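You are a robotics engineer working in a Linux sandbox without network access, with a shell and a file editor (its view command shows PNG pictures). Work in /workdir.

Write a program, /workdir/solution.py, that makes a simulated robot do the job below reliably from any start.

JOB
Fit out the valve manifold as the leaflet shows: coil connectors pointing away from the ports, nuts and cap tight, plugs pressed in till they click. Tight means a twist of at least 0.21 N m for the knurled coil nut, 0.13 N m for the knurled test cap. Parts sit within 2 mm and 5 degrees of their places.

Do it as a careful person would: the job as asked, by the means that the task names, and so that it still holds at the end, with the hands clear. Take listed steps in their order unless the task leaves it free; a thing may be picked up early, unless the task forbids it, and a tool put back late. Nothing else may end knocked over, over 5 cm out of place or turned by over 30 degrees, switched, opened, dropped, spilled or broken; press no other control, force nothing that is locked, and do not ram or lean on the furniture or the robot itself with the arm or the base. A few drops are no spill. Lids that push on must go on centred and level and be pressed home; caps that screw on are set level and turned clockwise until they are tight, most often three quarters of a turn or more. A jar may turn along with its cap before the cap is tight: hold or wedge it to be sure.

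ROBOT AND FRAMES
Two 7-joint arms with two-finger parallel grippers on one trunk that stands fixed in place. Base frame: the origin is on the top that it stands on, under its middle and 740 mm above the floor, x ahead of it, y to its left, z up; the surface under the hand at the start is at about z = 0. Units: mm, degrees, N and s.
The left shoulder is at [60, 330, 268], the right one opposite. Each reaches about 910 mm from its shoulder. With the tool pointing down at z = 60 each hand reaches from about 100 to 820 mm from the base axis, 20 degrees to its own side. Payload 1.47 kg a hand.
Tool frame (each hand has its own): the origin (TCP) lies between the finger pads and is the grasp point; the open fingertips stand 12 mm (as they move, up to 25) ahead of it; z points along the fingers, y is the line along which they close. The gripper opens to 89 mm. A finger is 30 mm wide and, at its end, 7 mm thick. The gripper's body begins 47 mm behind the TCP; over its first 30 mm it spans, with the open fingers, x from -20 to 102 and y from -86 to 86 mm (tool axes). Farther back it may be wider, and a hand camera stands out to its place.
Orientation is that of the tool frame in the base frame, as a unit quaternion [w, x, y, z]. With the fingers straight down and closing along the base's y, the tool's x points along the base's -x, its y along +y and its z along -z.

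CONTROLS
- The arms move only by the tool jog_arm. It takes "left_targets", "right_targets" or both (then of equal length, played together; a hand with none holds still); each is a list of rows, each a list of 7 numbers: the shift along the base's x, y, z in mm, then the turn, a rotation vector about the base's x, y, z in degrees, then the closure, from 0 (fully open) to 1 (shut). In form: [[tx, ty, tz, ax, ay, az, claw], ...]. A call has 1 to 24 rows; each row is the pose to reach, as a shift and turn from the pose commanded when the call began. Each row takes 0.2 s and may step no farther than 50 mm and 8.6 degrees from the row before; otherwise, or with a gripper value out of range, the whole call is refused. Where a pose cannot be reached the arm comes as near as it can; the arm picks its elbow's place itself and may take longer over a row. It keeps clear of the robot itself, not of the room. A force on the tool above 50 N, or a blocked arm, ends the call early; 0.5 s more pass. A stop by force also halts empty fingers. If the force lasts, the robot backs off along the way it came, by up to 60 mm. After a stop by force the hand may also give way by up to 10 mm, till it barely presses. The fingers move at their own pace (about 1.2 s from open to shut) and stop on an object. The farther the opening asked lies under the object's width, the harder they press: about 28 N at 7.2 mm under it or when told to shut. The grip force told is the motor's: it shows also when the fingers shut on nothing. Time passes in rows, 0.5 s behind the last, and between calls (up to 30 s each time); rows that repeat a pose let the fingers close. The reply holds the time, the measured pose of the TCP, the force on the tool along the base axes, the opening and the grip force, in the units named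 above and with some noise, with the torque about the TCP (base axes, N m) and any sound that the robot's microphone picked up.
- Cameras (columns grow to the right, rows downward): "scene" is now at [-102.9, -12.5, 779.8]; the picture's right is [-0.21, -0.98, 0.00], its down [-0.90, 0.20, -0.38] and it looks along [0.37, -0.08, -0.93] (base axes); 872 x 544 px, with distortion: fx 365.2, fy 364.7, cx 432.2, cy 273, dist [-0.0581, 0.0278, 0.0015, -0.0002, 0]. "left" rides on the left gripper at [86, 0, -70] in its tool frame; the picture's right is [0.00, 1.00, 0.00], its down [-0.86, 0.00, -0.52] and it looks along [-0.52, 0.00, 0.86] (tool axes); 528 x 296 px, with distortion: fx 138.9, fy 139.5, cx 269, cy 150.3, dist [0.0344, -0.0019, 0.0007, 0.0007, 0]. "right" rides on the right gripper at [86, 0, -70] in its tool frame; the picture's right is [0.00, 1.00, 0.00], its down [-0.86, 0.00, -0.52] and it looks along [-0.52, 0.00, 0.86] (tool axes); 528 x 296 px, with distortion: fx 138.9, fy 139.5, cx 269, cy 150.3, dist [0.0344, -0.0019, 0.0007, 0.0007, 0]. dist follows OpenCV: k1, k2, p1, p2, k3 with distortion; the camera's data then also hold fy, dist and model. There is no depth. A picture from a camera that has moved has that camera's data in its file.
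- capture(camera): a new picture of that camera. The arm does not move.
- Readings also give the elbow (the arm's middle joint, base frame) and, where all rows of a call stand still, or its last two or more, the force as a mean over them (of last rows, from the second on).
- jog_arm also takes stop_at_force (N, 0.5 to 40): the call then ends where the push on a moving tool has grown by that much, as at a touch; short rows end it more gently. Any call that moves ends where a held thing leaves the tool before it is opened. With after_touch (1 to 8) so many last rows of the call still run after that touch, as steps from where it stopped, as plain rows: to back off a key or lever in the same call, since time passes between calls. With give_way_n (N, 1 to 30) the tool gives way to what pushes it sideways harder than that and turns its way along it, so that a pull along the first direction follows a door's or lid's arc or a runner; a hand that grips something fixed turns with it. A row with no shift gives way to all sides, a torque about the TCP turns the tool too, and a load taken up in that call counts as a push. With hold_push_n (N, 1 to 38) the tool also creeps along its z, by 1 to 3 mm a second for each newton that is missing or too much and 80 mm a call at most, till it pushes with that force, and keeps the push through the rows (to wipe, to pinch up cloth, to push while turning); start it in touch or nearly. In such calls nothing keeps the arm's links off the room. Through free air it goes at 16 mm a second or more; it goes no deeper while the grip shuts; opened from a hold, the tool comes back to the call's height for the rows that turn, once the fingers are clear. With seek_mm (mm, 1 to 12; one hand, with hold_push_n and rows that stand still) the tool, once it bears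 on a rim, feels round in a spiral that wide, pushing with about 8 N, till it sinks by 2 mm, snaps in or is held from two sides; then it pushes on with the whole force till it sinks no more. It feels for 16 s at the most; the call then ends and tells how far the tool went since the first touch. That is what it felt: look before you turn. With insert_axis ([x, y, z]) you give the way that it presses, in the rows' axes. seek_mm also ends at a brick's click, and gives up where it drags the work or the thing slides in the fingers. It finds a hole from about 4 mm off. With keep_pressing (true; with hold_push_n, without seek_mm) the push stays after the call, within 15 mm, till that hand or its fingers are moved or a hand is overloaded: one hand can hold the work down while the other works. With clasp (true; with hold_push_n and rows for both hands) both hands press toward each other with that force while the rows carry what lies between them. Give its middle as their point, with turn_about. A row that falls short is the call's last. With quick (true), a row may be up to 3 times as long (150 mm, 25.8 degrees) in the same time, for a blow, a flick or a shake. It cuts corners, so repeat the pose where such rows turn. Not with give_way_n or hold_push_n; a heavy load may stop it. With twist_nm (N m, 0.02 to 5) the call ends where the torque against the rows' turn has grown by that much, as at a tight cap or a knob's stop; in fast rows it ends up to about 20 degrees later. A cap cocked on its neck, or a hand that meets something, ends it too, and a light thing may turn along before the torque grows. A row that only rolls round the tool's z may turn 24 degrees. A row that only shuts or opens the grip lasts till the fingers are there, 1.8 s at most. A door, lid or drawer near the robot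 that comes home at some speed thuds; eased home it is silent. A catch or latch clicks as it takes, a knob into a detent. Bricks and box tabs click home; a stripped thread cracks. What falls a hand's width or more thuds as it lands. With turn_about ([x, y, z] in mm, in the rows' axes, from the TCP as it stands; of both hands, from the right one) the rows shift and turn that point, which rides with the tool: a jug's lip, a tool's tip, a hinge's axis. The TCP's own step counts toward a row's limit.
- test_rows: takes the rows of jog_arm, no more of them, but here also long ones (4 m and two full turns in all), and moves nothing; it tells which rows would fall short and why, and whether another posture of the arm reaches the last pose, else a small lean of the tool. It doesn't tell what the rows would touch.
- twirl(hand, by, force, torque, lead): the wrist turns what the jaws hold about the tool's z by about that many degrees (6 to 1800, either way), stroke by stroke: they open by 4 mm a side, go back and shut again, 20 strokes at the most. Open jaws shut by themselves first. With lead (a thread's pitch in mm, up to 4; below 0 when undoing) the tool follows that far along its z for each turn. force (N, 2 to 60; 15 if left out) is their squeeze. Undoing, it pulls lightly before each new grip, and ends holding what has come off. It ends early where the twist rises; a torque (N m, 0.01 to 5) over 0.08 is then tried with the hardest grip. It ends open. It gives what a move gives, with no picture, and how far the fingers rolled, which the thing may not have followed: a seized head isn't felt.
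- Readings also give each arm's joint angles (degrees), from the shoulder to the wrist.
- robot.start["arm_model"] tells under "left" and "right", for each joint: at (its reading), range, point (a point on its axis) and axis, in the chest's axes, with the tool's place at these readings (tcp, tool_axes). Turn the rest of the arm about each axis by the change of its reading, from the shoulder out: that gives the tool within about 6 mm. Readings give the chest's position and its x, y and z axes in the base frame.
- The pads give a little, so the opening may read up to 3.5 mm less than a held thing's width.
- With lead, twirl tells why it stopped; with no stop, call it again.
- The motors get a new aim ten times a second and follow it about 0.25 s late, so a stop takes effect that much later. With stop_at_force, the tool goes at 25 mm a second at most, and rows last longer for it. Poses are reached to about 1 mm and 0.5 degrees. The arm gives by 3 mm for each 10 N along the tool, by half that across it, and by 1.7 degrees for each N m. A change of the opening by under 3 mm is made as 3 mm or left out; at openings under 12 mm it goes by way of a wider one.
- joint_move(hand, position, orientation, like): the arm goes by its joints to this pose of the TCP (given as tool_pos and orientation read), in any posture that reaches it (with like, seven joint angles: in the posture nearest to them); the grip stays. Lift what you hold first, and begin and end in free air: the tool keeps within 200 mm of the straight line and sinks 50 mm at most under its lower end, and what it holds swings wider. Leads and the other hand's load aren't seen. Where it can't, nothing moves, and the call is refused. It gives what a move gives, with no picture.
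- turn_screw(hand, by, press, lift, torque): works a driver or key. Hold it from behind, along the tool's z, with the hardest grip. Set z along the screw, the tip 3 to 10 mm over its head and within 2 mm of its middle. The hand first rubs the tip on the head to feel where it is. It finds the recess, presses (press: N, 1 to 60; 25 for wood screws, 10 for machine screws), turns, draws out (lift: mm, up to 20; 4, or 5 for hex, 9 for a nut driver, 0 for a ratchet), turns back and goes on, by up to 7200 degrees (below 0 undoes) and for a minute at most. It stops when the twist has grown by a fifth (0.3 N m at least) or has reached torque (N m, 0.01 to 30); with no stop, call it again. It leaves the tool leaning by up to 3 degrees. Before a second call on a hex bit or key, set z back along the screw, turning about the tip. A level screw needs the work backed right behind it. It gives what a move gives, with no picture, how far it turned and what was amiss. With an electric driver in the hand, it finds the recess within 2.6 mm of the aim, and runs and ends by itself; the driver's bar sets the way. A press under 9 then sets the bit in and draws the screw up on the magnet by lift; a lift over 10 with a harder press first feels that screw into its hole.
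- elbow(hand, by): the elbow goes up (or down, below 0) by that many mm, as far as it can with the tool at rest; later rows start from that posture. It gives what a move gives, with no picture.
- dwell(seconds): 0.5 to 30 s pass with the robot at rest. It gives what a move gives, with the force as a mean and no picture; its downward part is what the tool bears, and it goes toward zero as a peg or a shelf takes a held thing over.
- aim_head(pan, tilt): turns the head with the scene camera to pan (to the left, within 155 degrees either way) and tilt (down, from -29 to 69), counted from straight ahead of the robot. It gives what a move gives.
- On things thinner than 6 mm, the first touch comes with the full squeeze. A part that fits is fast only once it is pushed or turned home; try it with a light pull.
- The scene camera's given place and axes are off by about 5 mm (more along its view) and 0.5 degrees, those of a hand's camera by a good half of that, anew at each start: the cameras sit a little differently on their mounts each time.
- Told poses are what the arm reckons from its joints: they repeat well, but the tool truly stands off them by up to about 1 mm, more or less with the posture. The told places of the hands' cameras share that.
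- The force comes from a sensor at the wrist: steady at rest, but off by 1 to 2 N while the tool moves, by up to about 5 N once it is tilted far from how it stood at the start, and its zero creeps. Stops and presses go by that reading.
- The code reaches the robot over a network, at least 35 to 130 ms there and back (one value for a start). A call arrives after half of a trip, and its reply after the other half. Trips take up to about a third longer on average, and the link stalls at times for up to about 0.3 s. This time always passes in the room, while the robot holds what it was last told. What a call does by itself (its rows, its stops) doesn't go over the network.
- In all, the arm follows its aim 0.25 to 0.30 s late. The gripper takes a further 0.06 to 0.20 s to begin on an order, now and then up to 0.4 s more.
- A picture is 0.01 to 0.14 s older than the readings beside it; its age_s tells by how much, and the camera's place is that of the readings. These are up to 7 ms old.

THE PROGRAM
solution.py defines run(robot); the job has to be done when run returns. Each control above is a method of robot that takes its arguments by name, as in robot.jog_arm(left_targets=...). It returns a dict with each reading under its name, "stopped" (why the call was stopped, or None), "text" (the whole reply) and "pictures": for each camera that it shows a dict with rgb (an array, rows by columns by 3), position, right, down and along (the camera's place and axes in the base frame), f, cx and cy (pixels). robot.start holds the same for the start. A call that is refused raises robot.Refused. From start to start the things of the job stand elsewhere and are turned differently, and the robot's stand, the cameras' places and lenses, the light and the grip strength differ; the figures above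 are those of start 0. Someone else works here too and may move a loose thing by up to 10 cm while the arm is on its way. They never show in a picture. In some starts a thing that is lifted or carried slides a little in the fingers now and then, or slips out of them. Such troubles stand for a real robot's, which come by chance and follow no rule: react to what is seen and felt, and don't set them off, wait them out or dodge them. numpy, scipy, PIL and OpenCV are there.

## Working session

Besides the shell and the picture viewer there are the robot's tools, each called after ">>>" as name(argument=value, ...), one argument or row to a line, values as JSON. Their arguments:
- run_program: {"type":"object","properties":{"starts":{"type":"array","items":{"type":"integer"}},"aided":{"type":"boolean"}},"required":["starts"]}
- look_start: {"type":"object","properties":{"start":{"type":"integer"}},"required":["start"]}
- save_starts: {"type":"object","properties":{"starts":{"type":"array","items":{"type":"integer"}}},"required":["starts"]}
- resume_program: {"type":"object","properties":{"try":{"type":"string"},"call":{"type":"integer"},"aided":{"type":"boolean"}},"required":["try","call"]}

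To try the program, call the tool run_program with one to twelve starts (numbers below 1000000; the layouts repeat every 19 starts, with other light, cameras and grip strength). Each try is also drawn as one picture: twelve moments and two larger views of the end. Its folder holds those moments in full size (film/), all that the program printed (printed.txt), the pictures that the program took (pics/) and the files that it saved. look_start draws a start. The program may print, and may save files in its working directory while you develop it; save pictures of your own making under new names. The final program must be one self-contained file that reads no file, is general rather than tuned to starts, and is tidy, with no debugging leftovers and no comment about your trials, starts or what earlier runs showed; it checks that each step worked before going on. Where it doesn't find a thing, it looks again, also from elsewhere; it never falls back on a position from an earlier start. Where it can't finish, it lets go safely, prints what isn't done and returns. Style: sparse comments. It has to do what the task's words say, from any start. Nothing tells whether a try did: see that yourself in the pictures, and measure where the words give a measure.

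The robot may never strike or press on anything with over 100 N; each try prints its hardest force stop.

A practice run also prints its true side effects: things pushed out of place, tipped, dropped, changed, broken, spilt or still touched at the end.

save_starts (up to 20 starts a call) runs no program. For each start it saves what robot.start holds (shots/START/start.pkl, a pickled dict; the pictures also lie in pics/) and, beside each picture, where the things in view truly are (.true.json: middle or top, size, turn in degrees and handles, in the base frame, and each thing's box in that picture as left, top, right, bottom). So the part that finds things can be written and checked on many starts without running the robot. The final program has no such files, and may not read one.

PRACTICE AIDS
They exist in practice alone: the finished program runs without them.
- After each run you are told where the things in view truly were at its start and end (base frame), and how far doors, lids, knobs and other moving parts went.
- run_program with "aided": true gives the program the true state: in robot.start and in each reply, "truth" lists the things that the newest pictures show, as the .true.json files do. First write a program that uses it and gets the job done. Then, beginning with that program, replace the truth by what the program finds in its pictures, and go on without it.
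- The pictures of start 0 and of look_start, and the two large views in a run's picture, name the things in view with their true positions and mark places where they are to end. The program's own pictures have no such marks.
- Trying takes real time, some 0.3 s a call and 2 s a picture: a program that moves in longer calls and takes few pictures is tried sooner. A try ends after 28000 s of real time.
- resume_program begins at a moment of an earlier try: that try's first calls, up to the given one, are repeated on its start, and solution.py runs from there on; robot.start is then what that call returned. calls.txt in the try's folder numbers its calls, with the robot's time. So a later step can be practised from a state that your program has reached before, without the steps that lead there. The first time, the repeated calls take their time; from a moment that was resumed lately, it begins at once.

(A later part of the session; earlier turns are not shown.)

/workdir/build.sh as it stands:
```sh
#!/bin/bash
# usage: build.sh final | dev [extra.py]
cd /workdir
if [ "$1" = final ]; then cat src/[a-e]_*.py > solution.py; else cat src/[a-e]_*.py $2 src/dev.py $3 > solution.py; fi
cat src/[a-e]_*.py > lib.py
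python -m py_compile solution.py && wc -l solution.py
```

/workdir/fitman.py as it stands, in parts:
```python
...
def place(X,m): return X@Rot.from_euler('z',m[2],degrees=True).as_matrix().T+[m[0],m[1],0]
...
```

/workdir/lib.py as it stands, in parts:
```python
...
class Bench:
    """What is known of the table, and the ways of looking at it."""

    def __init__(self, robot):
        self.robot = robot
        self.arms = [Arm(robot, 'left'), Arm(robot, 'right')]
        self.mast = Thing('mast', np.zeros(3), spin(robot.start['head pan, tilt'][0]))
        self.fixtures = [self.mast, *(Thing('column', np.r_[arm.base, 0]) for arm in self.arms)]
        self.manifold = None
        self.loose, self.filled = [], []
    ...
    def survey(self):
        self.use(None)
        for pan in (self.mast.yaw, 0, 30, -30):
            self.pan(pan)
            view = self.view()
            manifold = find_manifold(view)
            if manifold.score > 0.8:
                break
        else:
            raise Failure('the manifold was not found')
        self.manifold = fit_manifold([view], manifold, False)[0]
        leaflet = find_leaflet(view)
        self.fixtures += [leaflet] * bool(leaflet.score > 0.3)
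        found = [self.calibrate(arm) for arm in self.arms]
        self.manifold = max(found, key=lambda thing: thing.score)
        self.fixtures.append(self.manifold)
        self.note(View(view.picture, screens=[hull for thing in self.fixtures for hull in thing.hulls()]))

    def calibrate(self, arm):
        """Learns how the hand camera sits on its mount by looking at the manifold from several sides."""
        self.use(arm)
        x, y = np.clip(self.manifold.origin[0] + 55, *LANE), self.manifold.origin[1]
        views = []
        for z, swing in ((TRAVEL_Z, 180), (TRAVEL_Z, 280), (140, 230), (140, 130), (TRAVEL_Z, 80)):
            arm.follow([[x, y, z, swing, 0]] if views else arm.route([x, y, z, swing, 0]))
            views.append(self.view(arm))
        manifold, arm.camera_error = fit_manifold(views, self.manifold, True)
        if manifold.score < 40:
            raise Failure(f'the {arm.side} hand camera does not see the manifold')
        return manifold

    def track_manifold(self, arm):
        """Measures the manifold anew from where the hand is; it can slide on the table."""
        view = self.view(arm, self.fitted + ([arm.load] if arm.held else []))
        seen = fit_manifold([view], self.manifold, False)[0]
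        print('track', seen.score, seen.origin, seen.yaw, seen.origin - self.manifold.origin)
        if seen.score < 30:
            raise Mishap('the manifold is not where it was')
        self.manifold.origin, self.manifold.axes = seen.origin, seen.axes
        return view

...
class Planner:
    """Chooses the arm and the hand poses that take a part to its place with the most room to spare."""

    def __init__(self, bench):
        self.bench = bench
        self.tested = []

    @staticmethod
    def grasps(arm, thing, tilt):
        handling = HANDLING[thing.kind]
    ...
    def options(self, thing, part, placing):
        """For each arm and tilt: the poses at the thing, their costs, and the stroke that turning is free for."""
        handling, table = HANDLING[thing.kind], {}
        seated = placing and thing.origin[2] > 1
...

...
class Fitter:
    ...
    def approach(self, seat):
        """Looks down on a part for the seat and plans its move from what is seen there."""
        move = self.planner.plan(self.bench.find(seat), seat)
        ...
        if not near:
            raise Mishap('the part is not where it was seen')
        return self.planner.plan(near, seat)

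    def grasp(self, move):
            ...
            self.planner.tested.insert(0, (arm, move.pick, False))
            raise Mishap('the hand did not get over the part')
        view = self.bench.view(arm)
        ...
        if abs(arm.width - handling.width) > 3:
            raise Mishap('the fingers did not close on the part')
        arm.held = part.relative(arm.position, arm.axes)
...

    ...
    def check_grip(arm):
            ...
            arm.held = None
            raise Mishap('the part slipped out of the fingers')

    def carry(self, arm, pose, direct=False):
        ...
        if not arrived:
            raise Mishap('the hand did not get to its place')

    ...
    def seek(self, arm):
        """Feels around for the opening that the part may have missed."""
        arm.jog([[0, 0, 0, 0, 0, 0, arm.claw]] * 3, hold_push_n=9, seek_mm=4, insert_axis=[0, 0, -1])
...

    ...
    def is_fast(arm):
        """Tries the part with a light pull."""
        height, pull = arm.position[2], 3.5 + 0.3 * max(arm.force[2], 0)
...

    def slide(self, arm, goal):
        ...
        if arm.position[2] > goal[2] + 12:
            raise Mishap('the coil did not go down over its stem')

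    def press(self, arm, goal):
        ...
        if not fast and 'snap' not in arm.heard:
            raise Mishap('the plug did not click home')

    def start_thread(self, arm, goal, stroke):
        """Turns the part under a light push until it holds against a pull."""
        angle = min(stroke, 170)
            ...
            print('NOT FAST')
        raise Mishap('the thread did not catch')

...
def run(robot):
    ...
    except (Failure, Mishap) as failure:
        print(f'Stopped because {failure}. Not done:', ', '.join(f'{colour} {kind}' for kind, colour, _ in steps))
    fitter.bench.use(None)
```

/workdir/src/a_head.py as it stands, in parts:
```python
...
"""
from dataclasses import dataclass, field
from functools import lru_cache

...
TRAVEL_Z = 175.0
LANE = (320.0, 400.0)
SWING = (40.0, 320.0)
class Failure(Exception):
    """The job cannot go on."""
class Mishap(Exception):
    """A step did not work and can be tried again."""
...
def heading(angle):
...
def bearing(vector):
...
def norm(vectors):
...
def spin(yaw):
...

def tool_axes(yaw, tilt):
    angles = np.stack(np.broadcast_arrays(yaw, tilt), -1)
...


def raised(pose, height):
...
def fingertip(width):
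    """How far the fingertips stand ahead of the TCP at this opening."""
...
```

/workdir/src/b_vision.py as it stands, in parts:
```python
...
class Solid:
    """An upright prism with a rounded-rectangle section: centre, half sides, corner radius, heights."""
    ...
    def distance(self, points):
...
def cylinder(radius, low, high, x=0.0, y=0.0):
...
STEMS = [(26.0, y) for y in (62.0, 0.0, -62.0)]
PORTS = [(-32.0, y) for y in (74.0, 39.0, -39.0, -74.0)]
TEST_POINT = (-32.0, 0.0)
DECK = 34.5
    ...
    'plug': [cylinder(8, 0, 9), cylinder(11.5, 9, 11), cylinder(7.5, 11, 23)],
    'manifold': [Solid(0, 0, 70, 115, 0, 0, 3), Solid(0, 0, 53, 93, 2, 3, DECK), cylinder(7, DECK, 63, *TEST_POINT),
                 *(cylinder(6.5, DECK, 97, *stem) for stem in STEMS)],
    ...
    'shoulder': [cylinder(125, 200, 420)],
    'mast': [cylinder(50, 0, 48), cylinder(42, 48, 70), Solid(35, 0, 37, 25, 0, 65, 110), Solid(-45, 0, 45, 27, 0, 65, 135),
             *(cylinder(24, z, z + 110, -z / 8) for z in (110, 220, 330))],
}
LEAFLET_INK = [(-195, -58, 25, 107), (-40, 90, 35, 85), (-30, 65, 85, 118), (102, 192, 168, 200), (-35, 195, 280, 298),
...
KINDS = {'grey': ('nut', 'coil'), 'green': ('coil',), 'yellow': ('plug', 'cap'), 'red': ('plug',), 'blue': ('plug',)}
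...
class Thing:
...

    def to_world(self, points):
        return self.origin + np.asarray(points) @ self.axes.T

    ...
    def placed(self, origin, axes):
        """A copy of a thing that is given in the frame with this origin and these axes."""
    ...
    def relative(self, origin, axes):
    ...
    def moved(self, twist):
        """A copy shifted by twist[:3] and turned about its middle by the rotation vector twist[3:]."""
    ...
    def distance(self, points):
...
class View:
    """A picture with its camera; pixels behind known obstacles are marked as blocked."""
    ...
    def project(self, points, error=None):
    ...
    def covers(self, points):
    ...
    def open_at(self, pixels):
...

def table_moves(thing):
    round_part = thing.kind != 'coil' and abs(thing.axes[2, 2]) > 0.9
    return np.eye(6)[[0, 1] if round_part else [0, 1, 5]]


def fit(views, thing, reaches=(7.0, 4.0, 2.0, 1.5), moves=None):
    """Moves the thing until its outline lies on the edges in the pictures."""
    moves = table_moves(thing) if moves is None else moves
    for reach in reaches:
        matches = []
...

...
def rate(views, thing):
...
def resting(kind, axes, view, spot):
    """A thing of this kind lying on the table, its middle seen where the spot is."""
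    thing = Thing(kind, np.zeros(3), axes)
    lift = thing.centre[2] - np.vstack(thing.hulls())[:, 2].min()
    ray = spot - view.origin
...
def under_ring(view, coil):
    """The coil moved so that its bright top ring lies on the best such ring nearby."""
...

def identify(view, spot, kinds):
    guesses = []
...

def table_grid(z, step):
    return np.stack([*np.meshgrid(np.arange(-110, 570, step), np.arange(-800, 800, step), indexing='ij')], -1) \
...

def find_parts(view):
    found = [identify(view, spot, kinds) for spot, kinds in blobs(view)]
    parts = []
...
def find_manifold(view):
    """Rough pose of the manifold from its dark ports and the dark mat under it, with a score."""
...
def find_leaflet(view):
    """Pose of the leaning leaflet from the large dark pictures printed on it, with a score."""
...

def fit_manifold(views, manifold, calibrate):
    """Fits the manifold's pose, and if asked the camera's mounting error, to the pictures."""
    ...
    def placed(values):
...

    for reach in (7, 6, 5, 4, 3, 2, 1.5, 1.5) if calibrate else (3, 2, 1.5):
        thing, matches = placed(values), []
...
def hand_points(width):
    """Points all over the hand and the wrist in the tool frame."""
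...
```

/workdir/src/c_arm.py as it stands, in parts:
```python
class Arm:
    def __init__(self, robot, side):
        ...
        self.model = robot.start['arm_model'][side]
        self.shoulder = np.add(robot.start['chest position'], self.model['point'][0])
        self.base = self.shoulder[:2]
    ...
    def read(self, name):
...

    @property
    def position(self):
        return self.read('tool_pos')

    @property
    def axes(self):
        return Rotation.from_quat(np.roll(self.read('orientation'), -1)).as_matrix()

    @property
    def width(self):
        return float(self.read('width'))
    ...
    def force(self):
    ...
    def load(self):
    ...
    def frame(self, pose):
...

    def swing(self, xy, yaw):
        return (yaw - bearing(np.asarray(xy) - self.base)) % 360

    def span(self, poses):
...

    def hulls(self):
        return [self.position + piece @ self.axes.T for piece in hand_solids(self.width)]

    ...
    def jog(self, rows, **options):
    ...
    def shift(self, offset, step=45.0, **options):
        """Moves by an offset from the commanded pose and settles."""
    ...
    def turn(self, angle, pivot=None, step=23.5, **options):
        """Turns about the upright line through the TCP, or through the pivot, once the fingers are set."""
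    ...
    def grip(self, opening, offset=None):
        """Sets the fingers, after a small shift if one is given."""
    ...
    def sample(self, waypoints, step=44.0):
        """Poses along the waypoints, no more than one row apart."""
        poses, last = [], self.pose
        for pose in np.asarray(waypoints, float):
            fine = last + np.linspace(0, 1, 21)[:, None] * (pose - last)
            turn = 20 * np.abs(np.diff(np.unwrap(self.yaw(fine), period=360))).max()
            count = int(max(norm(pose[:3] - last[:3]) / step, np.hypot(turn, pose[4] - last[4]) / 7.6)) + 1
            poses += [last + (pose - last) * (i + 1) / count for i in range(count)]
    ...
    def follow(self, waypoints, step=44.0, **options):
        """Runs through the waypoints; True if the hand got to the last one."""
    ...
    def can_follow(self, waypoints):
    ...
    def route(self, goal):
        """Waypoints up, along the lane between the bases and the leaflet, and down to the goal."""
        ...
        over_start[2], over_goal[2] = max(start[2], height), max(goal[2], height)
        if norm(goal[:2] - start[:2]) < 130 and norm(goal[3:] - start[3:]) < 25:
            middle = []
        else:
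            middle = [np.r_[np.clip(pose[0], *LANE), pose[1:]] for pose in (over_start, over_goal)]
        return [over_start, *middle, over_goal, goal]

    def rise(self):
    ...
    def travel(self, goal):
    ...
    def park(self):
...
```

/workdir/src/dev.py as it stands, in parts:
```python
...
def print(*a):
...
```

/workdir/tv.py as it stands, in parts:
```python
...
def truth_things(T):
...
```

View /workdir/v/a.png

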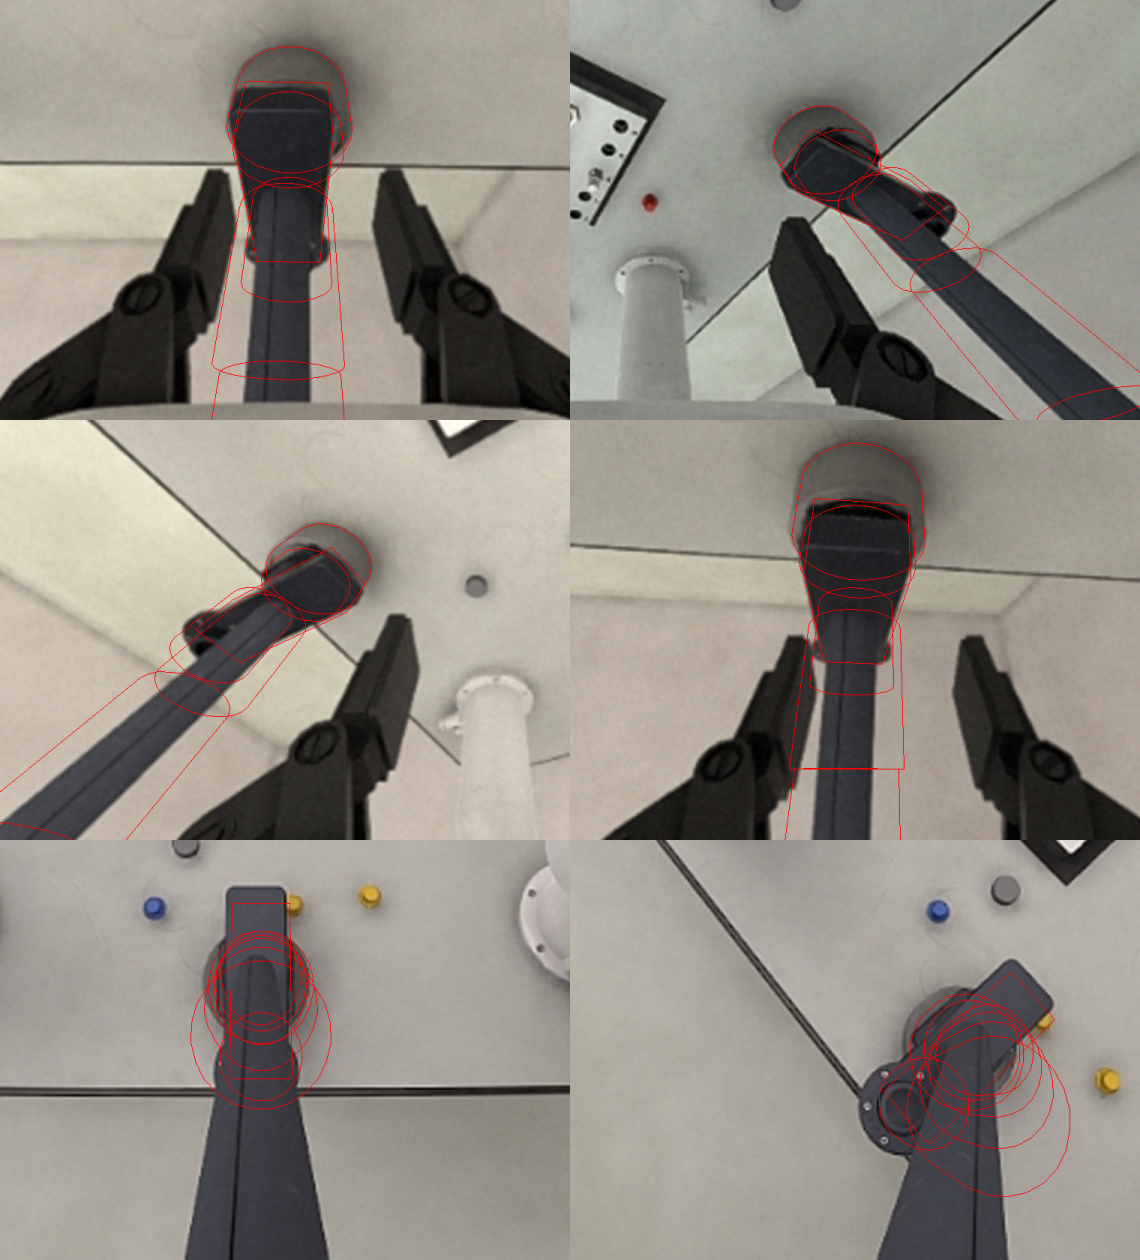

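```bash
cd /workdir; cp -r src src_019; python - <<'E'
import re
def sub(f,a,b,n=1):
    s=open(f).read(); assert s.count(a)>=1,(f,a); s=s.replace(a,b) if n==0 else s.replace(a,b,n); open(f,'w').write(s)
f='src/a_head.py'
sub(f,'from dataclasses import dataclass, field\n','from dataclasses import dataclass, field, replace\n')
sub(f,'''def tool_axes(''','''def tipped(angle, axis='y'):
    return Rotation.from_euler(axis, angle, degrees=True).as_matrix()


def tool_axes(''')
f='src/b_vision.py'
sub(f,'''    'mast': [cylinder(50, 0, 48), cylinder(42, 48, 70), Solid(35, 0, 37, 25, 0, 65, 110), Solid(-45, 0, 45, 27, 0, 65, 135),
             *(cylinder(24, z, z + 110, -z / 8) for z in (110, 220, 330))],
}''','''    'mast': [cylinder(49, 0, 48), cylinder(42, 48, 90), Solid(-5, 0, 76, 26, 0, 84, 112), cylinder(42, 65, 120, -88),
             *(cylinder(30, z, z + 80, 0.3 * (70 - z)) for z in range(110, 600, 80))],
}
FALLEN = {
    'coil': [tipped(-90), tipped(180), tipped(90, 'x'), tipped(-90, 'x')],
    'nut': [tipped(90), tipped(180)],
    'cap': [tipped(90), tipped(180)],
    'plug': [tipped(69), tipped(108), tipped(180)],
}''')
sub(f,'''    def to_world(self, points):''','''    @property
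    def round(self):
        """True if it looks the same however it is turned on the table."""
        return self.kind != 'coil' and abs(self.axes[2, 2]) > 0.98

    @property
    def lowest(self):
        return np.vstack(self.hulls())[:, 2].min()

    def to_world(self, points):''')
sub(f,'''    def hulls(self):
        return [self.to_world''','''    def spun(self, yaw):
        return self.moved(np.r_[0, 0, 0, 0, 0, yaw])

    def hulls(self):
        return [self.to_world''')
sub(f,'''def table_moves(thing):
    round_part = thing.kind != 'coil' and abs(thing.axes[2, 2]) > 0.9
    return np.eye(6)[[0, 1] if round_part else [0, 1, 5]]


def fit(views, thing, reaches=(7.0, 4.0, 2.0, 1.5), moves=None):
    """Moves the thing until its outline lies on the edges in the pictures."""
    moves = table_moves(thing) if moves is None else moves
''','''def fit(views, thing, reaches=(5.0, 3.0, 1.5)):
    """Slides the thing over the table until its outline lies on the edges in the pictures."""
    moves = np.eye(6)[[0, 1] if thing.round else [0, 1, 5]]
''')
sub(f,"lift = thing.centre[2] - np.vstack(thing.hulls())[:, 2].min()","lift = thing.centre[2] - thing.lowest")
f='src/c_arm.py'
sub(f,'''        if norm(goal[:2] - start[:2]) < 130 and norm(goal[3:] - start[3:]) < 25:
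            middle = []
        else:
            middle = [np.r_[np.clip(pose[0], *LANE), pose[1:]] for pose in (over_start, over_goal)]
        return [over_start, *middle, over_goal, goal]
''','''        if norm(goal[:2] - start[:2]) < 130 and norm(goal[3:] - start[3:]) < 25:
            return [over_start, over_goal, goal]
        first, last = (np.r_[pose[:4], np.clip(pose[4], -30, 28)] for pose in (over_start, over_goal))
        lane = [np.r_[np.clip(pose[0], *LANE), pose[1:]] for pose in (first, last)]
        return [over_start, first, *lane, last, over_goal, goal]
''')
sub(f,'''        poses, last = [], self.pose
        for pose in np.asarray(waypoints, float):
''','''        poses, last = [], self.pose
        for pose in np.asarray(waypoints, float):
            if poses and np.allclose(pose, last):
                continue
''')
E
cat > src/d_bench.py <<'E'


@dataclass(frozen=True)
class Handling:
    """Gripped width, fingertip height over the foot, play on letting go, foot height when home and on entering."""
    width: float
    fingertips: float
    play: float
    seat: float
    entry: float
    thread: float = 0.0
    torque: float = 0.0

    @property
    def opening(self):
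        return self.width + 16

    @property
    def release(self):
        return self.width + self.play


HANDLING = {
    'coil': Handling(38, 22, 8, 43, 97),
    'nut': Handling(28, 3, 7, 87, 97, thread=7.8, torque=0.21),
    'cap': Handling(22, 3, 7, 51.3, 63, thread=6.2, torque=0.13),
    'plug': Handling(15, 12.5, 4, 26, DECK),
}
OVER_CONNECTOR = 38.0
LEAFLET_STEPS = [
    *(('coil', colour, stem) for colour, stem in zip(('grey', 'green', 'grey'), STEMS)),
    *(('nut', 'grey', stem) for stem in STEMS),
    ('cap', 'yellow', TEST_POINT),
    *(('plug', colour, port) for colour, port in zip(('red', 'blue', 'yellow', 'yellow'), PORTS)),
]
# Distances that the hand needs from each kind of thing, and that it would like to have.
CLEARANCE = {'leaflet': (0, 40), 'column': (1, 30), 'shoulder': (0, 30), 'mast': (3, 25), 'manifold': (1, 6)}
TILTS = (0, -12, -20, -25, -30, -38, 15, 28)


def hinge(part):
    """The level line about which a fallen part tips toward upright, and the angle to its next rest."""
    up = part.axes[2]
    goal = np.eye(3)[0 if up[2] < -0.5 or (part.kind == 'coil' and abs(up[1]) > 0.5) else 2]
    line = np.cross(goal, up)
    return part.axes @ line / norm(line), min(np.degrees(np.arccos(goal @ up)), 95)


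def handling_of(part):
    if part.upright:
        return HANDLING[part.kind]
    return replace(HANDLING[part.kind], width=round(np.ptp(np.vstack(part.hulls()) @ hinge(part)[0])))


class Bench:
    """What is known of the table, and the ways of looking at it."""

    def __init__(self, robot):
        self.robot = robot
        self.arms = [Arm(robot, 'left'), Arm(robot, 'right')]
        self.furniture = [Thing('mast', np.zeros(3)), *(Thing('column', np.r_[arm.base, 0]) for arm in self.arms)]
        self.manifold = None
        self.loose, self.filled, self.doubted = [], [], []
        self.upset = set()

    @property
    def fixtures(self):
        return self.furniture + [self.manifold]

    @property
    def fitted(self):
        return [self.on_manifold(seat) for seat in self.filled]

    def on_manifold(self, seat):
        return seat.placed(self.manifold.origin, self.manifold.axes)

    def use(self, arm):
        for other in self.arms:
            if other is not arm:
                other.park()

    def view(self, arm=None, screens=None):
        camera = arm.side if arm else 'scene'
        picture = self.robot.capture(camera=camera)['pictures'][camera]
        hulls = [hull for thing in (self.fixtures + self.fitted if screens is None else screens) for hull in thing.hulls()]
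        for other in self.arms:
            hulls += [hull for index, hull in enumerate(other.hulls()) if other is not arm or index not in (1, 2)]
        return View(picture, arm.camera_error if arm else np.zeros(6), hulls)

    def overviews(self, screens=None):
        self.use(None)
        for pan in (0, 45, -45):
            self.robot.aim_head(pan=pan, tilt=64)
            yield self.view(screens=screens)

    def locate_manifold(self):
        for view in self.overviews(self.furniture):
            manifold = find_manifold(view)
            if manifold.score > 0.7:
                self.manifold = fit_manifold([view], manifold)[0]
                return view
        raise Failure('the manifold was not found')

    def survey(self):
        leaflet = find_leaflet(self.locate_manifold())
        self.furniture += [leaflet] * bool(leaflet.score > 0.3)
        self.note(self.view())
        self.manifold = max((self.calibrate(arm) for arm in self.arms), key=lambda thing: thing.score)

    def calibrate(self, arm):
        """Learns how the hand camera sits on its mount by looking at the manifold from several sides."""
        for _ in range(2):
            self.use(arm)
            x, y = np.clip(self.manifold.origin[0] + 55, *LANE), self.manifold.origin[1]
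            views = []
            for z, swing in ((TRAVEL_Z, 180), (TRAVEL_Z, 280), (140, 230), (140, 130), (TRAVEL_Z, 80)):
                arm.follow([[x, y, z, swing, 0]] if views else arm.route([x, y, z, swing, 0]))
                views.append(self.view(arm, self.furniture))
            manifold, arm.camera_error = fit_manifold(views, self.manifold, calibrate=True)
            if manifold.score > 60:
                return manifold
            self.locate_manifold()
        raise Failure(f'the {arm.side} hand camera does not see the manifold')

    def track_manifold(self, arm):
        """Measures the manifold anew from where the hand is; it can slide on the table."""
        view = self.view(arm, self.fitted + [arm.load])
        seen = max((fit_manifold([view], self.manifold, reach)[0] for reach in (3, 7)), key=lambda thing: thing.score)
        if seen.score < 40:
            raise Mishap('the manifold is not where it was')
        self.manifold = seen

    def plausible(self, part):
        return (-70 < part.centre[0] < 560 and abs(part.centre[1]) < 780
                and all(thing.distance(part.centre) > 6 for thing in self.fixtures))

    def note(self, view):
        """Brings the list of loose parts up to date with a picture; the closer look counts."""
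        fresh = [part for part in find_parts(view, self.upset) if self.plausible(part)]
        for part in fresh:
            if any(norm(part.centre - old.centre) < 20 and part.grain > 0.85 * old.grain for old in self.doubted):
                part.score *= 0.6
        kept = []
        for part in self.loose:
            grain = view.grain(part.centre)
            visible = view.open_at(view.project(part.centre)) and view.covers(part.centre)
            confirmed = not part.upright and any(norm(part.centre - new.centre) < 10 for new in fresh)
            if not visible or grain > max(1.25 * part.grain, 0 if confirmed else 2.0):
                kept.append(part)
        self.loose = kept + [part for part in fresh if all(norm(part.centre - old.centre) > 22 for old in kept)]

    def matching(self, seat, score=0.0):
        return [part for part in self.loose if (part.kind, part.colour) == (seat.kind, seat.colour) and part.score > score]

    def lookouts(self):
        """Takes one new look after another, with the head and with the hands."""
        yield next(self.overviews())
        for arm in sorted(self.arms, key=lambda arm: norm(arm.base - self.manifold.origin[:2])):
            self.use(arm)
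            for x, y, swing in ((150, 690, 180), (330, 480, 180), (380, 150, 240), (230, 0, 180)):
                arm.travel([x, y * arm.sign, 280, 180 + (swing - 180) * arm.sign, 0])
                yield self.view(arm)
        yield from self.overviews()

    def search(self, seat):
        """Lists of loose parts that could go on this seat: known ones, those of further looks, doubtful ones."""
        sure = 0.7 if seat.colour == 'grey' and seat.kind not in self.upset else 0.55
        yield self.matching(seat, sure)
        for view in self.lookouts():
            self.note(view)
            yield self.matching(seat, sure)
        self.upset.add(seat.kind)
        yield self.matching(seat)


@dataclass
class Move:
    cost: float
    arm: Arm = None
    part: Thing = None
    pick: np.ndarray = None
    place: np.ndarray = None
    stroke: float = 0.0
    home: bool = False


def cheapest(moves):
    return min(moves, key=lambda move: move.cost, default=Move(np.inf))


class Planner:
    """Chooses the arm and the hand poses that take a part to its place with the most room to spare."""

    def __init__(self, bench):
        self.bench = bench
        self.tested = []

    @staticmethod
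    def grasps(arm, thing, tilt):
        handling = HANDLING[thing.kind]
        yaws, heights = bearing(thing.origin[:2] - arm.base) + np.linspace(*SWING, 21), np.full(21, handling.fingertips)
        if thing.kind == 'coil':
            yaws, heights = thing.yaw + np.array([0, 180, 90, 270]), np.repeat([handling.fingertips, OVER_CONNECTOR], 2)
        pinch = np.array([-0.15 * tilt, 0, fingertip(handling.width)])
        heights = heights + (15 - abs(pinch[0])) * abs(heading(tilt)[1])
        positions = thing.origin + np.outer(heights, [0, 0, 1]) - tool_axes(yaws, tilt) @ pinch
        return arm.poses(positions, yaws, tilt)

    def costs(self, arm, poses, opening, part):
        span, off_middle = arm.span(poses), np.abs(poses[:, 3] - 180) / (180 - SWING[0])
        costs = (np.maximum(150 - span, 0) / 30) ** 2 + (np.maximum(span - 600, 0) / 30) ** 2 + 0.2 * off_middle ** 4
        costs[(span < 100) | (span > 650) | (off_middle > 1.04)] = np.inf
        for tested_arm, pose, reached in self.tested:
            if tested_arm is arm and not reached:
                costs += np.where(self.alike(poses, pose), np.inf, 0.4 * (norm(poses[:, :3] - pose[:3]) < 25))
        live = np.isfinite(costs)
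        if not live.any():
            return costs
        axes = tool_axes(arm.yaw(poses[live]), poses[live, 4])
        points = poses[live, None, :3] + hand_points(opening) @ axes.transpose(0, 2, 1)
        costs[live] += np.where(points[..., 2].min(1) < 0.5, np.inf, 0)
        shoulders = [Thing('shoulder', np.r_[other.base, 0]) for other in self.bench.arms if other is not arm]
        fitted = self.bench.fitted
        for thing in self.bench.fixtures + shoulders + fitted + self.bench.loose:
            least, ample = CLEARANCE.get(thing.kind, (0.5, 4) if thing in fitted else (1.5, 14))
            if thing is part or thing.distance(poses[:, :3]).min() > (350 if thing.kind in CLEARANCE else 180):
                continue
            top = max(hull[:, 2].max() for hull in thing.hulls())
            low = points[:, points[..., 2].min(0) < top + ample]
            gap = thing.distance(low).min(1, initial=np.inf)
            costs[live] += np.where(gap < least, np.inf, 1.5 * np.clip((ample - gap) / (ample - least), 0, 1) ** 2)
        return costs

    @staticmethod
    def alike(poses, pose):
        apart = np.abs(poses - pose)
        return (norm(apart[..., :3]) < 20) & (apart[..., 3] < 22) & (apart[..., 4] < 4)

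    def options(self, thing, part, seated=False):
        """For each arm and tilt: the poses at the thing, their costs, and the stroke that turning is free for."""
        handling, table = HANDLING[thing.kind], {}
        for arm in self.bench.arms:
            for tilt in TILTS:
                poses, stroke = self.grasps(arm, thing, tilt), 0.0
                costs = self.costs(arm, poses, handling.release if seated else handling.opening, part)
                if seated and handling.thread:
                    strokes = np.zeros(len(poses))
                    for i in range(1, len(poses)):
                        free = max(costs[i - 1:i + 1]) < costs.min() + 1.5
                        strokes[i] = free * (strokes[i - 1] + poses[i, 3] - poses[i - 1, 3])
                    stroke = strokes.max()
                    costs = np.where((strokes == stroke) & (stroke > 50), costs.min() + 60 / max(stroke, 1), np.inf)
                if thing.kind == 'coil':
                    costs[2:] += np.inf if seated or abs(tilt) > 15 else 0.5 + 0.04 * abs(tilt)
                lean = (0.15 if handling.thread else 0.06) if seated else 0.012
                table[arm, tilt] = poses, costs + lean * abs(tilt), stroke
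        return table

    @staticmethod
    def pair(part, picks, places):
        moves = []
        for (arm, tilt), (poses, costs, _) in picks.items():
            goals, goal_costs, stroke = places[arm, tilt]
            totals = costs[:, None] + goal_costs + 0.25 * arm.parked
            if part.kind == 'coil':
                totals[~np.eye(4, dtype=bool)] = np.inf
            totals += 0.0003 * np.abs(poses[:, None, 3] - goals[:, 3])
            i, j = np.unravel_index(totals.argmin(), totals.shape)
            moves.append(Move(totals[i, j], arm, part, poses[i], goals[j], stroke))
        return cheapest(moves)

    def spots(self, part):
        """Some free places on the table."""
        grid = np.array([(x, y, 0.0) for x in range(220, 400, 40) for y in range(-480, 481, 30)])
        things = [thing for thing in self.bench.fixtures + self.bench.loose if thing is not part]
        room = np.min([thing.distance(grid + [0, 0, 2]) for thing in things], 0)
        merit = np.minimum(room, 75) - 0.03 * norm(grid - part.origin * [1, 1, 0]) - 0.05 * np.abs(grid[:, 1])
        spots = []
        for _ in range(3 if part.upright else 5):
            spots.append(grid[merit.argmax()])
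            merit[norm(grid - spots[-1]) < 130] = -np.inf
        return np.array(spots)

    def transfer(self, parts, seat):
        """The cheapest move of an upright part to the seat, or to a free spot where it can be gripped anew."""
        places = self.options(seat, None, seated=True)
        picks = {part: self.options(part, part) for part in parts}
        moves = [replace(cheapest(self.pair(part, picks[part], places) for part in parts), home=True)]

        def least(table):
            return min(costs.min() for _, costs, _ in table.values())

        part = min(parts, key=lambda part: least(picks[part]))
        if moves[0].cost > least(picks[part]) + least(places) + 1.1:
            for spot in self.spots(part):
                for yaw in (0,) if part.round else (0, 90, -90):
                    there = self.options(Thing(part.kind, spot, spin(yaw)), part)
                    moves.append(self.pair(part, picks[part], there))
                    moves[-1].cost += 0.8 + self.pair(part, there, places).cost
        return cheapest(moves)

    @staticmethod
    def clasp(arm, part, yaw, tilt, end):
        """The pose that grips a fallen part as deeply as the table allows at both tilts, and that depth."""
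        frames, offsets = (tool_axes(yaw, tilt), tool_axes(yaw, end)), np.linspace(-10, 10, 21)
        turned = part.moved(np.r_[0, 0, 0, (end - tilt) * frames[0][:, 1]])
        heights = part.centre[2] - 2, turned.centre[2] - turned.lowest + 3
        depths = np.min([(height - 15 * abs(axes[2, 0]) - offsets * axes[2, 0]) / -axes[2, 2]
                         for height, axes in zip(heights, frames)], 0).clip(None, 8)
        i = (depths - 0.1 * np.abs(offsets)).argmax()
        position = part.centre - frames[0] @ [offsets[i], 0, fingertip(handling_of(part).width) - depths[i]]
        return arm.poses(position, yaw, tilt), depths[i]

    @staticmethod
    def landings(arm, held, tilt, spots):
        """Poses at this tilt that put the held thing down on the spots."""
        axes = tool_axes(0, tilt)
        height = max(-held.placed(np.zeros(3), axes).lowest, 2 + 15 * abs(axes[2, 0]) - 25 * axes[2, 2])
        yaws = (bearing(spots[:, :2] - arm.base)[:, None] + np.linspace(*SWING, 11)).ravel()
        positions = (np.repeat(spots, 11, 0) - tool_axes(yaws, tilt) @ held.centre) * [1, 1, 0] + [0, 0, height]
        return arm.poses(positions, yaws, tilt)

    def tumble(self, part):
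        """The cheapest move that tips a fallen part toward upright, or takes it to where that can be done."""
        (line, angle), opening, spots = hinge(part), handling_of(part).opening, self.spots(part)
        leans = [(low, low + angle) for low in (-38, -30, -22) if low + angle < 61]
        ways = [(bearing(line) - 90 + turn, leans) for turn in (range(0, 360, 45) if part.round else (0,))]
        ways += [(yaw + 180, [lean[::-1] for lean in leans]) for yaw, _ in ways]
        moves = []
        for arm in self.bench.arms:
            for yaw, leans in ways:
                for tilt, end in [*leans, (0, 0), (-25, -25)]:
                    pick, depth = self.clasp(arm, part, yaw, tilt, end)
                    cost = self.costs(arm, pick[None], opening, part)[0] + (0.15 * (8 - depth) if end != tilt else 4)
                    if cost < cheapest(moves).cost:
                        places = self.landings(arm, part.relative(*arm.frame(pick)), end, spots)
                        totals = cost + self.costs(arm, places, opening, part)
                        if end == tilt:
                            totals += self.costs(arm, places + [0, 0, 8, 0, leans[0][0] - tilt], opening, part)
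                        moves.append(Move(totals.min(), arm, part, pick, places[totals.argmin()]))
        return cheapest(moves)

    def reaches(self, arm, pose, stroke=0.0):
        for tested_arm, tested, reached in self.tested:
            if tested_arm is arm and self.alike(pose, tested):
                return reached
        reached = arm.can_follow([*arm.route(pose), pose - [0, 0, 0, stroke, 0]])
        self.tested.append((arm, pose, reached))
        return reached

    def plan(self, parts, seat):
        """The next move that brings one of the parts nearer to the seat, or None."""
        upright = [part for part in parts if part.upright]
        for _ in range(24):
            move = self.transfer(upright, seat) if upright else Move(np.inf)
            if np.isinf(move.cost):
                move = cheapest(self.tumble(part) for part in parts if not part.upright)
            if np.isinf(move.cost):
                return None
            self.bench.use(move.arm)
            if self.reaches(move.arm, move.pick) and self.reaches(move.arm, move.place, move.stroke):
                return move
        return None

    def aside(self, arm):
        """A pose that puts what the hand holds down on a free spot."""
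        poses = self.landings(arm, arm.held, arm.pose[4], self.spots(arm.load))
        costs = self.costs(arm, poses, handling_of(arm.load).opening, None)
        return next((pose for pose in poses[costs.argsort()[:8]] if self.reaches(arm, pose)), poses[costs.argmin()])
E
cat > src/e_job.py <<'E'


class Fitter:
    def __init__(self, robot):
        self.bench = Bench(robot)
        self.planner = Planner(self.bench)

    def approach(self, seat):
        """Looks down on a part for the seat and plans its move from what is seen there."""
        move = next(filter(None, (self.planner.plan(parts, seat) for parts in self.bench.search(seat))), None)
        if not move:
            raise Mishap(f'no {seat.kind} was found that a hand can take')
        move.arm.grip(handling_of(move.part).opening)
        move.arm.travel(raised(move.pick, TRAVEL_Z - move.pick[2]))
        self.bench.note(self.bench.view(move.arm))
        near = [part for part in self.bench.matching(seat) if norm(part.centre - move.part.centre) < 25]
        if not near:
            self.bench.doubted.append(move.part)
        move = self.planner.plan(near, seat)
        if not move:
            raise Mishap('the part is not where it was seen')
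        return move

    def examine(self, arm, expected):
        """Measures the part from close by and makes sure that it lies as expected."""
        view = self.bench.view(arm)
        self.bench.loose.remove(expected)
        part = rate([view], fit([view], expected, (5.0, 3.0, 1.5, 1.5)))
        if expected.kind in self.bench.upset:
            other = identify(view, part.centre, KINDS[expected.colour], self.bench.upset)
            if other and other.score > part.score + 0.015:
                self.bench.loose.append(other)
                raise Mishap('the part lies otherwise than it seemed')
        if part.score < 0.45 or norm(part.centre - expected.centre) > 6 or part.colour != expected.colour:
            self.bench.doubted.append(expected)
            raise Mishap('the part is not where it was seen')
        return part

    def grasp(self, move):
        arm, handling = move.arm, handling_of(move.part)
        arm.grip(handling.opening)
        if not arm.travel(raised(move.pick, 45)):
            self.planner.tested.insert(0, (arm, move.pick, False))
            raise Mishap('the hand did not get over the part')
        part = self.examine(arm, move.part)
        pose = self.aim(arm, move.pick, move.part.relative(*arm.frame(move.pick)), part)
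        if not arm.follow([raised(pose, 30), pose], stop_at_force=6):
            self.bench.upset.add(part.kind)
            if not arm.state['stopped']:
                self.planner.tested.insert(0, (arm, move.pick, False))
            raise Mishap('the hand did not get down to the part')
        arm.grip(0)
        if not (-3 if part.upright else -9) < arm.width - handling.width < 3:
            if arm.width > 10:
                self.bench.upset.add(part.kind)
            raise Mishap('the fingers did not close on the part')
        held = part.relative(arm.position, arm.axes)
        arm.held = held.moved(np.r_[0, -held.centre[1], 0, 0, 0, 0])

    @staticmethod
    def aim(arm, pose, held, target):
        """The pose near this one at which the held thing is on the target."""
        yaw = arm.yaw(pose)
        if not target.round:
            yaw += bearing(target.axes @ held.placed(*arm.frame(pose)).axes[0])
        return arm.poses(target.origin - tool_axes(yaw, pose[4]) @ held.origin, yaw, pose[4])

    def check_grip(self, arm):
        if arm.width < 10:
            self.bench.upset.add(arm.held.kind)
            arm.held = None
            raise Mishap('the part slipped out of the fingers')

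    def carry(self, arm, waypoints):
        arrived = arm.follow(waypoints)
        self.check_grip(arm)
        if not arrived:
            raise Mishap('the hand did not get to its place')

    @staticmethod
    def release(arm, opening):
        arm.grip(opening)
        arm.held = None
        arm.rise()

    def set_down(self, arm, pose):
        self.carry(arm, arm.route(raised(pose, 20)))
        arm.shift([0, 0, -26], stop_at_force=4)
        self.check_grip(arm)
        part = arm.load
        self.release(arm, arm.width + 16)
        self.bench.loose.append(replace(part.moved(np.r_[0, 0, -part.lowest, 0, 0, 0]), score=1.0))
        if abs(pose[4]) > 30:
            arm.park()

    def install(self, move, seat):
        arm, handling = move.arm, HANDLING[seat.kind]
        lift = handling.entry - handling.seat + 14
        goal = self.aim(arm, move.place, arm.held, self.bench.on_manifold(seat))
        self.carry(arm, arm.route(raised(goal, max(lift, 150 - goal[2]))))
        self.bench.track_manifold(arm)
        target = self.bench.on_manifold(seat)
        goal = self.aim(arm, move.place, arm.held, target)
        self.carry(arm, [raised(goal, lift)])
        arm.heard = ''
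        arm.follow([raised(goal, lift - 6), raised(goal, -3)], stop_at_force=10 if seat.kind == 'coil' else 6)
        self.check_grip(arm)
        if handling.thread:
            self.start_thread(arm, goal, move.stroke)
            self.tighten(arm, goal, target, move.stroke)
        elif seat.kind == 'plug':
            self.press(arm, goal)
        else:
            self.slide(arm, goal)
        self.release(arm, handling.release)
        self.bench.filled.append(seat)

    def seek(self, arm):
        """Feels around for the opening that the part may have missed."""
        arm.jog([[0, 0, 0, 0, 0, 0, arm.claw]] * 3, hold_push_n=9, seek_mm=4, insert_axis=[0, 0, -1])
        self.check_grip(arm)

    def slide(self, arm, goal):
        if arm.position[2] > goal[2] + 12:
            self.seek(arm)
            arm.shift([0, 0, goal[2] - 3 - arm.position[2]], stop_at_force=10)
        if arm.position[2] > goal[2] + 12:
            raise Mishap('the coil did not go down over its stem')

    def press(self, arm, goal):
        def clicked():
            return arm.heard.rfind('snap') > arm.heard.rfind('pop')

        if not clicked() and arm.position[2] > goal[2] + 5:
            self.seek(arm)
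        for _ in range(12):
            if clicked() or arm.force[2] > 28:
                break
            arm.shift([0, 0, -2], step=1)
        if not clicked():
            raise Mishap('the plug did not click home')

    @staticmethod
    def is_fast(arm):
        """Tries the part with a light pull."""
        height, pull = arm.position[2], 3.5 + 0.3 * max(arm.force[2], 0)
        arm.shift([0, 0, pull])
        fast = arm.position[2] < height + 1.5 and arm.force[2] < -2.5
        arm.shift([0, 0, -3.5])
        return fast

    def start_thread(self, arm, goal, stroke):
        """Turns the part under a light push until it holds against a pull."""
        angle = min(stroke, 170)
        for attempt in range(3):
            if attempt:
                arm.shift([0, 0, 8])
                arm.turn(angle, arm.load.origin)
                arm.shift([0, 0, -16], stop_at_force=6)
            if attempt or arm.position[2] > goal[2] + HANDLING[arm.held.kind].thread + 1.3:
                self.seek(arm)
            arm.shift([0, 0, -1.8])
            arm.turn(-angle, arm.load.origin)
            self.check_grip(arm)
            if self.is_fast(arm):
                return
        self.bench.upset.add(arm.held.kind)
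        raise Mishap('the thread did not catch')

    def tighten(self, arm, goal, target, stroke):
        """Screws the part down stroke by stroke, then slowly to well over its least torque."""
        handling, leaning = HANDLING[target.kind], abs(goal[4]) > 1
        stroke = min(stroke, 170) if leaning else stroke
        target = Thing(target.kind, np.r_[arm.load.origin[:2], target.origin[2]])
        held, arm.held = target.relative(*arm.frame(self.planner.grasps(arm, target, goal[4])[0])), None
        snug, reserve = False, 0.085
        for _ in range(50):
            pivot = target.origin if leaning else None
            arm.opening = handling.release
            arm.turn(min(goal[3] - arm.pose[3], 50 if snug else 360), pivot)
            arm.grip(0, 0.8 * (raised(self.aim(arm, arm.pose, held, target), 1.5)[:3] - arm.position))
            if abs(arm.width - handling.width) > 5:
                break
            centre = arm.position + arm.axes @ held.origin
            if not snug:
                snug = bool(arm.turn(-stroke, pivot, twist_nm=0.08))
            elif arm.turn(-50, pivot, step=2.5, twist_nm=handling.torque + reserve):
                return
            else:
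                # Either it was not snug yet or the pads slip at that torque.
                snug, reserve = False, max(0.7 * reserve, 0.02)
            target.origin[:2] += 0.5 * ((centre + arm.position + arm.axes @ held.origin) / 2 - target.origin)[:2]
        raise Failure(f'the {target.kind} did not get tight')

    def free_hands(self):
        """Takes the hands up out of the work and puts down what they hold."""
        for arm in self.bench.arms:
            if arm.held and arm.position[2] < TRAVEL_Z - 5 and arm.shift([0, 0, 15], stop_at_force=25):
                arm.held = None
            if not arm.held:
                arm.grip(max(arm.opening, arm.width + 6 * (arm.opening == 0)))
            arm.rise()
        for arm in self.bench.arms:
            if arm.held:
                try:
                    self.bench.locate_manifold()
                    self.set_down(arm, self.planner.aside(arm))
                except (Failure, Mishap):
                    if arm.held:
                        arm.shift([0, 0, -arm.load.lowest - 5], stop_at_force=4)
                        self.release(arm, arm.width + 16)

    def fit(self, kind, colour, place):
        seat, trouble = Thing(kind, np.r_[place, HANDLING[kind].seat], colour=colour), f'the {kind} did not come upright'
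        for _ in range(16):
            try:
                move = self.approach(self.bench.on_manifold(seat))
                self.grasp(move)
                if move.home:
                    return self.install(move, seat)
                self.set_down(move.arm, move.place)
            except Mishap as mishap:
                trouble = mishap
                self.recover()
        raise Failure(trouble)

    def recover(self):
        self.free_hands()
        for arm in self.bench.arms:
            if not arm.parked:
                self.bench.note(self.bench.view(arm))


def run(robot):
    fitter, steps = Fitter(robot), list(LEAFLET_STEPS)
    try:
        fitter.bench.survey()
        while steps:
            fitter.fit(*steps[0])
            steps.pop(0)
    except (Failure, robot.Refused) as failure:
        fitter.free_hands()
        print(f'Stopped: {failure}. Not done:', ', '.join(f'{colour} {kind}' for kind, colour, _ in steps))
    fitter.bench.use(None)
E
python - <<'E'
def sub(f,a,b,n=1):
    s=open(f).read(); assert s.count(a)>=1,(f,a); s=s.replace(a,b) if n==0 else s.replace(a,b,n); open(f,'w').write(s)
f='/workdir/src/c_arm.py'
sub(f,'''    def swing(self, xy, yaw):
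        return (yaw - bearing(np.asarray(xy) - self.base)) % 360
''','''    def poses(self, positions, yaws, tilt):
        swings = (yaws - bearing(positions[..., :2] - self.base)) % 360
        return np.concatenate([positions, np.stack(np.broadcast_arrays(swings, tilt), -1)], -1)
''')
f='/workdir/src/b_vision.py'
sub(f,'''def fit_manifold(views, manifold, calibrate):''','''def fit_manifold(views, manifold, reach=3, calibrate=False):''')
sub(f,'''    for reach in (7, 6, 5, 4, 3, 2, 1.5, 1.5) if calibrate else (3, 2, 1.5):''','''    for reach in (*range(reach, 1, -1), 1.5, 1.5):''')
s=open(f).read()
a=s.index('def identify('); b=s.index('def table_grid')
s=s[:a]+'''def identify(view, spot, kinds, upset):
    """The part that best explains the spot; the kinds in upset may also lie on a side or on their heads."""
    guesses = []
    for kind in kinds:
        first = rate([view], resting(kind, np.eye(3), view, spot))
        if first.score < 0.25 or kind not in KINDS[first.colour]:
            continue
        for axes in [np.eye(3)] + FALLEN[kind] * (kind in upset):
            first = resting(kind, axes, view, spot)
            if kind == 'coil' and first.upright:
                first = under_ring(view, first)
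            starts = [rate([view], first.spun(yaw)) for yaw in range(0, 1 if first.round else 360, 18)]
            guesses += [rate([view], fit([view], thing)) for thing in sorted(starts, key=lambda thing: -thing.score)[:4]]
    return max((thing for thing in guesses if thing.kind in KINDS[thing.colour]), key=lambda thing: thing.score, default=None)


'''+s[b:]
s=s.replace('''def find_parts(view):
    found = [identify(view, spot, kinds) for''','''def find_parts(view, upset=()):
    found = [identify(view, spot, kinds, upset) for''')
open(f,'w').write(s)
sub('/workdir/src/d_bench.py','fit_manifold(views, self.manifold, calibrate=True)','fit_manifold(views, self.manifold, 7, calibrate=True)')
E
cat > t9.py <<'E'
# offline planner check on true layouts
from tv import *
class FakeRobot:
    def __init__(s,st): s.start=st
def bench_for(s):
    st=pickle.load(open(f'shots/{s}/start.pkl','rb')); T={}
    for c in ('scene','left','right'):
        for t in json.load(open(f'shots/{s}/pics/000_{c}.true.json'))['things']: T[(t['name'],tuple(t['centre']))]=t
    T=list(T.values()); b=Bench(FakeRobot(st))
    m=[t for t in T if t['name']=='valve manifold'][0]; b.manifold=Thing('manifold',np.r_[m['centre'][:2],0])
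    t=[t for t in T if t['name']=='leaflet'][0]; ax=spin(t['yaw']+90)
    b.furniture+=[Thing('leaflet',np.r_[t['centre'][:2],0]-96*ax[:,0],Rot.from_euler('ZY',[t['yaw']+90,27],degrees=True).as_matrix())]
    b.loose=truth_things(T)
    for a in b.arms: a.parked=True
    return b
def show(m): return '%s%s%s%d/%d>%d/%d%s:%.1f'%('' if m.home else '*',m.part.kind[:2],m.arm.side[0].upper(),m.pick[4],m.pick[3],m.place[4],m.place[3],'~%d'%m.stroke if m.stroke else '',m.cost)
def after(m):
    t=m.part.relative(*m.arm.frame(m.pick)).placed(*m.arm.frame(m.place)); return t.moved(np.r_[0,0,-t.lowest,0,0,0])
if __name__=='__main__':
  for s in map(int,sys.argv[1:]):
    b=bench_for(s); P=Planner(b); out=[]; t0=time.time()
    for kind,colour,xy in LEAFLET_STEPS:
        seat=Thing(kind,np.r_[xy,HANDLING[kind].seat],colour=colour).placed(b.manifold.origin,b.manifold.axes)
        parts=[p for p in b.loose if p.kind==kind]
        if not parts: out.append('none'); b.filled.append(seat.relative(b.manifold.origin,b.manifold.axes)); continue
        parts=parts[:1]
        for k in range(3):
            m=P.transfer(parts,seat)
            if np.isinf(m.cost): out.append('FAIL %s %s'%(kind,parts[0].origin[:2])); b.loose.remove(parts[0]); break
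            for a in b.arms: a.parked=a is not m.arm
            if m.cost>1.7 or not m.home: out.append(show(m))
            b.loose.remove(m.part)
            if m.home: break
            parts=[after(m)]; b.loose+=parts
        b.filled.append(seat.relative(b.manifold.origin,b.manifold.axes))
    print(s,' '.join(out),'%.0fs'%(time.time()-t0),flush=True)
E
./build.sh final; (python t9.py 0 1 2 3 4 5 6 7 8 9 > v/p1.txt &  python t9.py 10 11 12 13 14 15 16 17 18 > v/p2.txt; wait); cat v/p1.txt v/p2.txt
```

```text
1354 solution.py
0 *plR-20/166>-20/166:1.5 37s
1 *coL-30/97>-30/226:1.9 *nuR-30/232>-30/180:3.1 *plR-20/166>-20/166:1.7 47s
2 plR-12/110>-12/249:1.8 34s
3 *plR-25/180>-25/180:2.4 plR-12/138>-12/291:1.7 47s
4 *coL-12/195>-12/140:1.7 *coL-30/109>-30/141:1.6 *plR-30/69>-30/125:2.2 45s
5 plL-12/249>-12/54:1.8 *plR-20/180>-20/166:1.9 41s
6 *coL-30/265>-30/225:1.7 *nuL-25/180>-25/180:2.3 caL-12/221>-12/220~68:3.3 plL-25/193>-25/247:2.3 plL-12/193>-12/180:4.7 plL15/123>15/38:2.2 34s
7 *coL-30/264>-30/238:2.1 29s
8  30s
9 *caL-12/180>-12/180:1.6 *plL-20/249>-20/235:1.8 45s
10 *nuR-20/153>-20/152:1.6 *nuR-12/180>-12/180:1.4 *caR-25/82>-25/124:2.0 48s
11 *nuR-25/180>-25/180:2.6 42s
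12 plL15/194>15/250:1.7 30s
13 none plL-12/96>-12/152:2.0 plL15/123>15/66:1.9 plR0/166>0/278:2.0 32s
14 *coR0/92>0/241:2.6 *nuR-25/180>-25/180:3.0 *nuR-12/166>-12/166:1.4 57s
15 *nuL-38/262>-38/235:2.1 *nuL15/109>15/123:1.5 44s
16 *coL28/172>28/157:1.9 35s
17 *coL-30/239>-30/226:2.0 *nuL-20/263>-20/234:1.6 *nuL15/137>15/137:1.4 52s
18  30s
```

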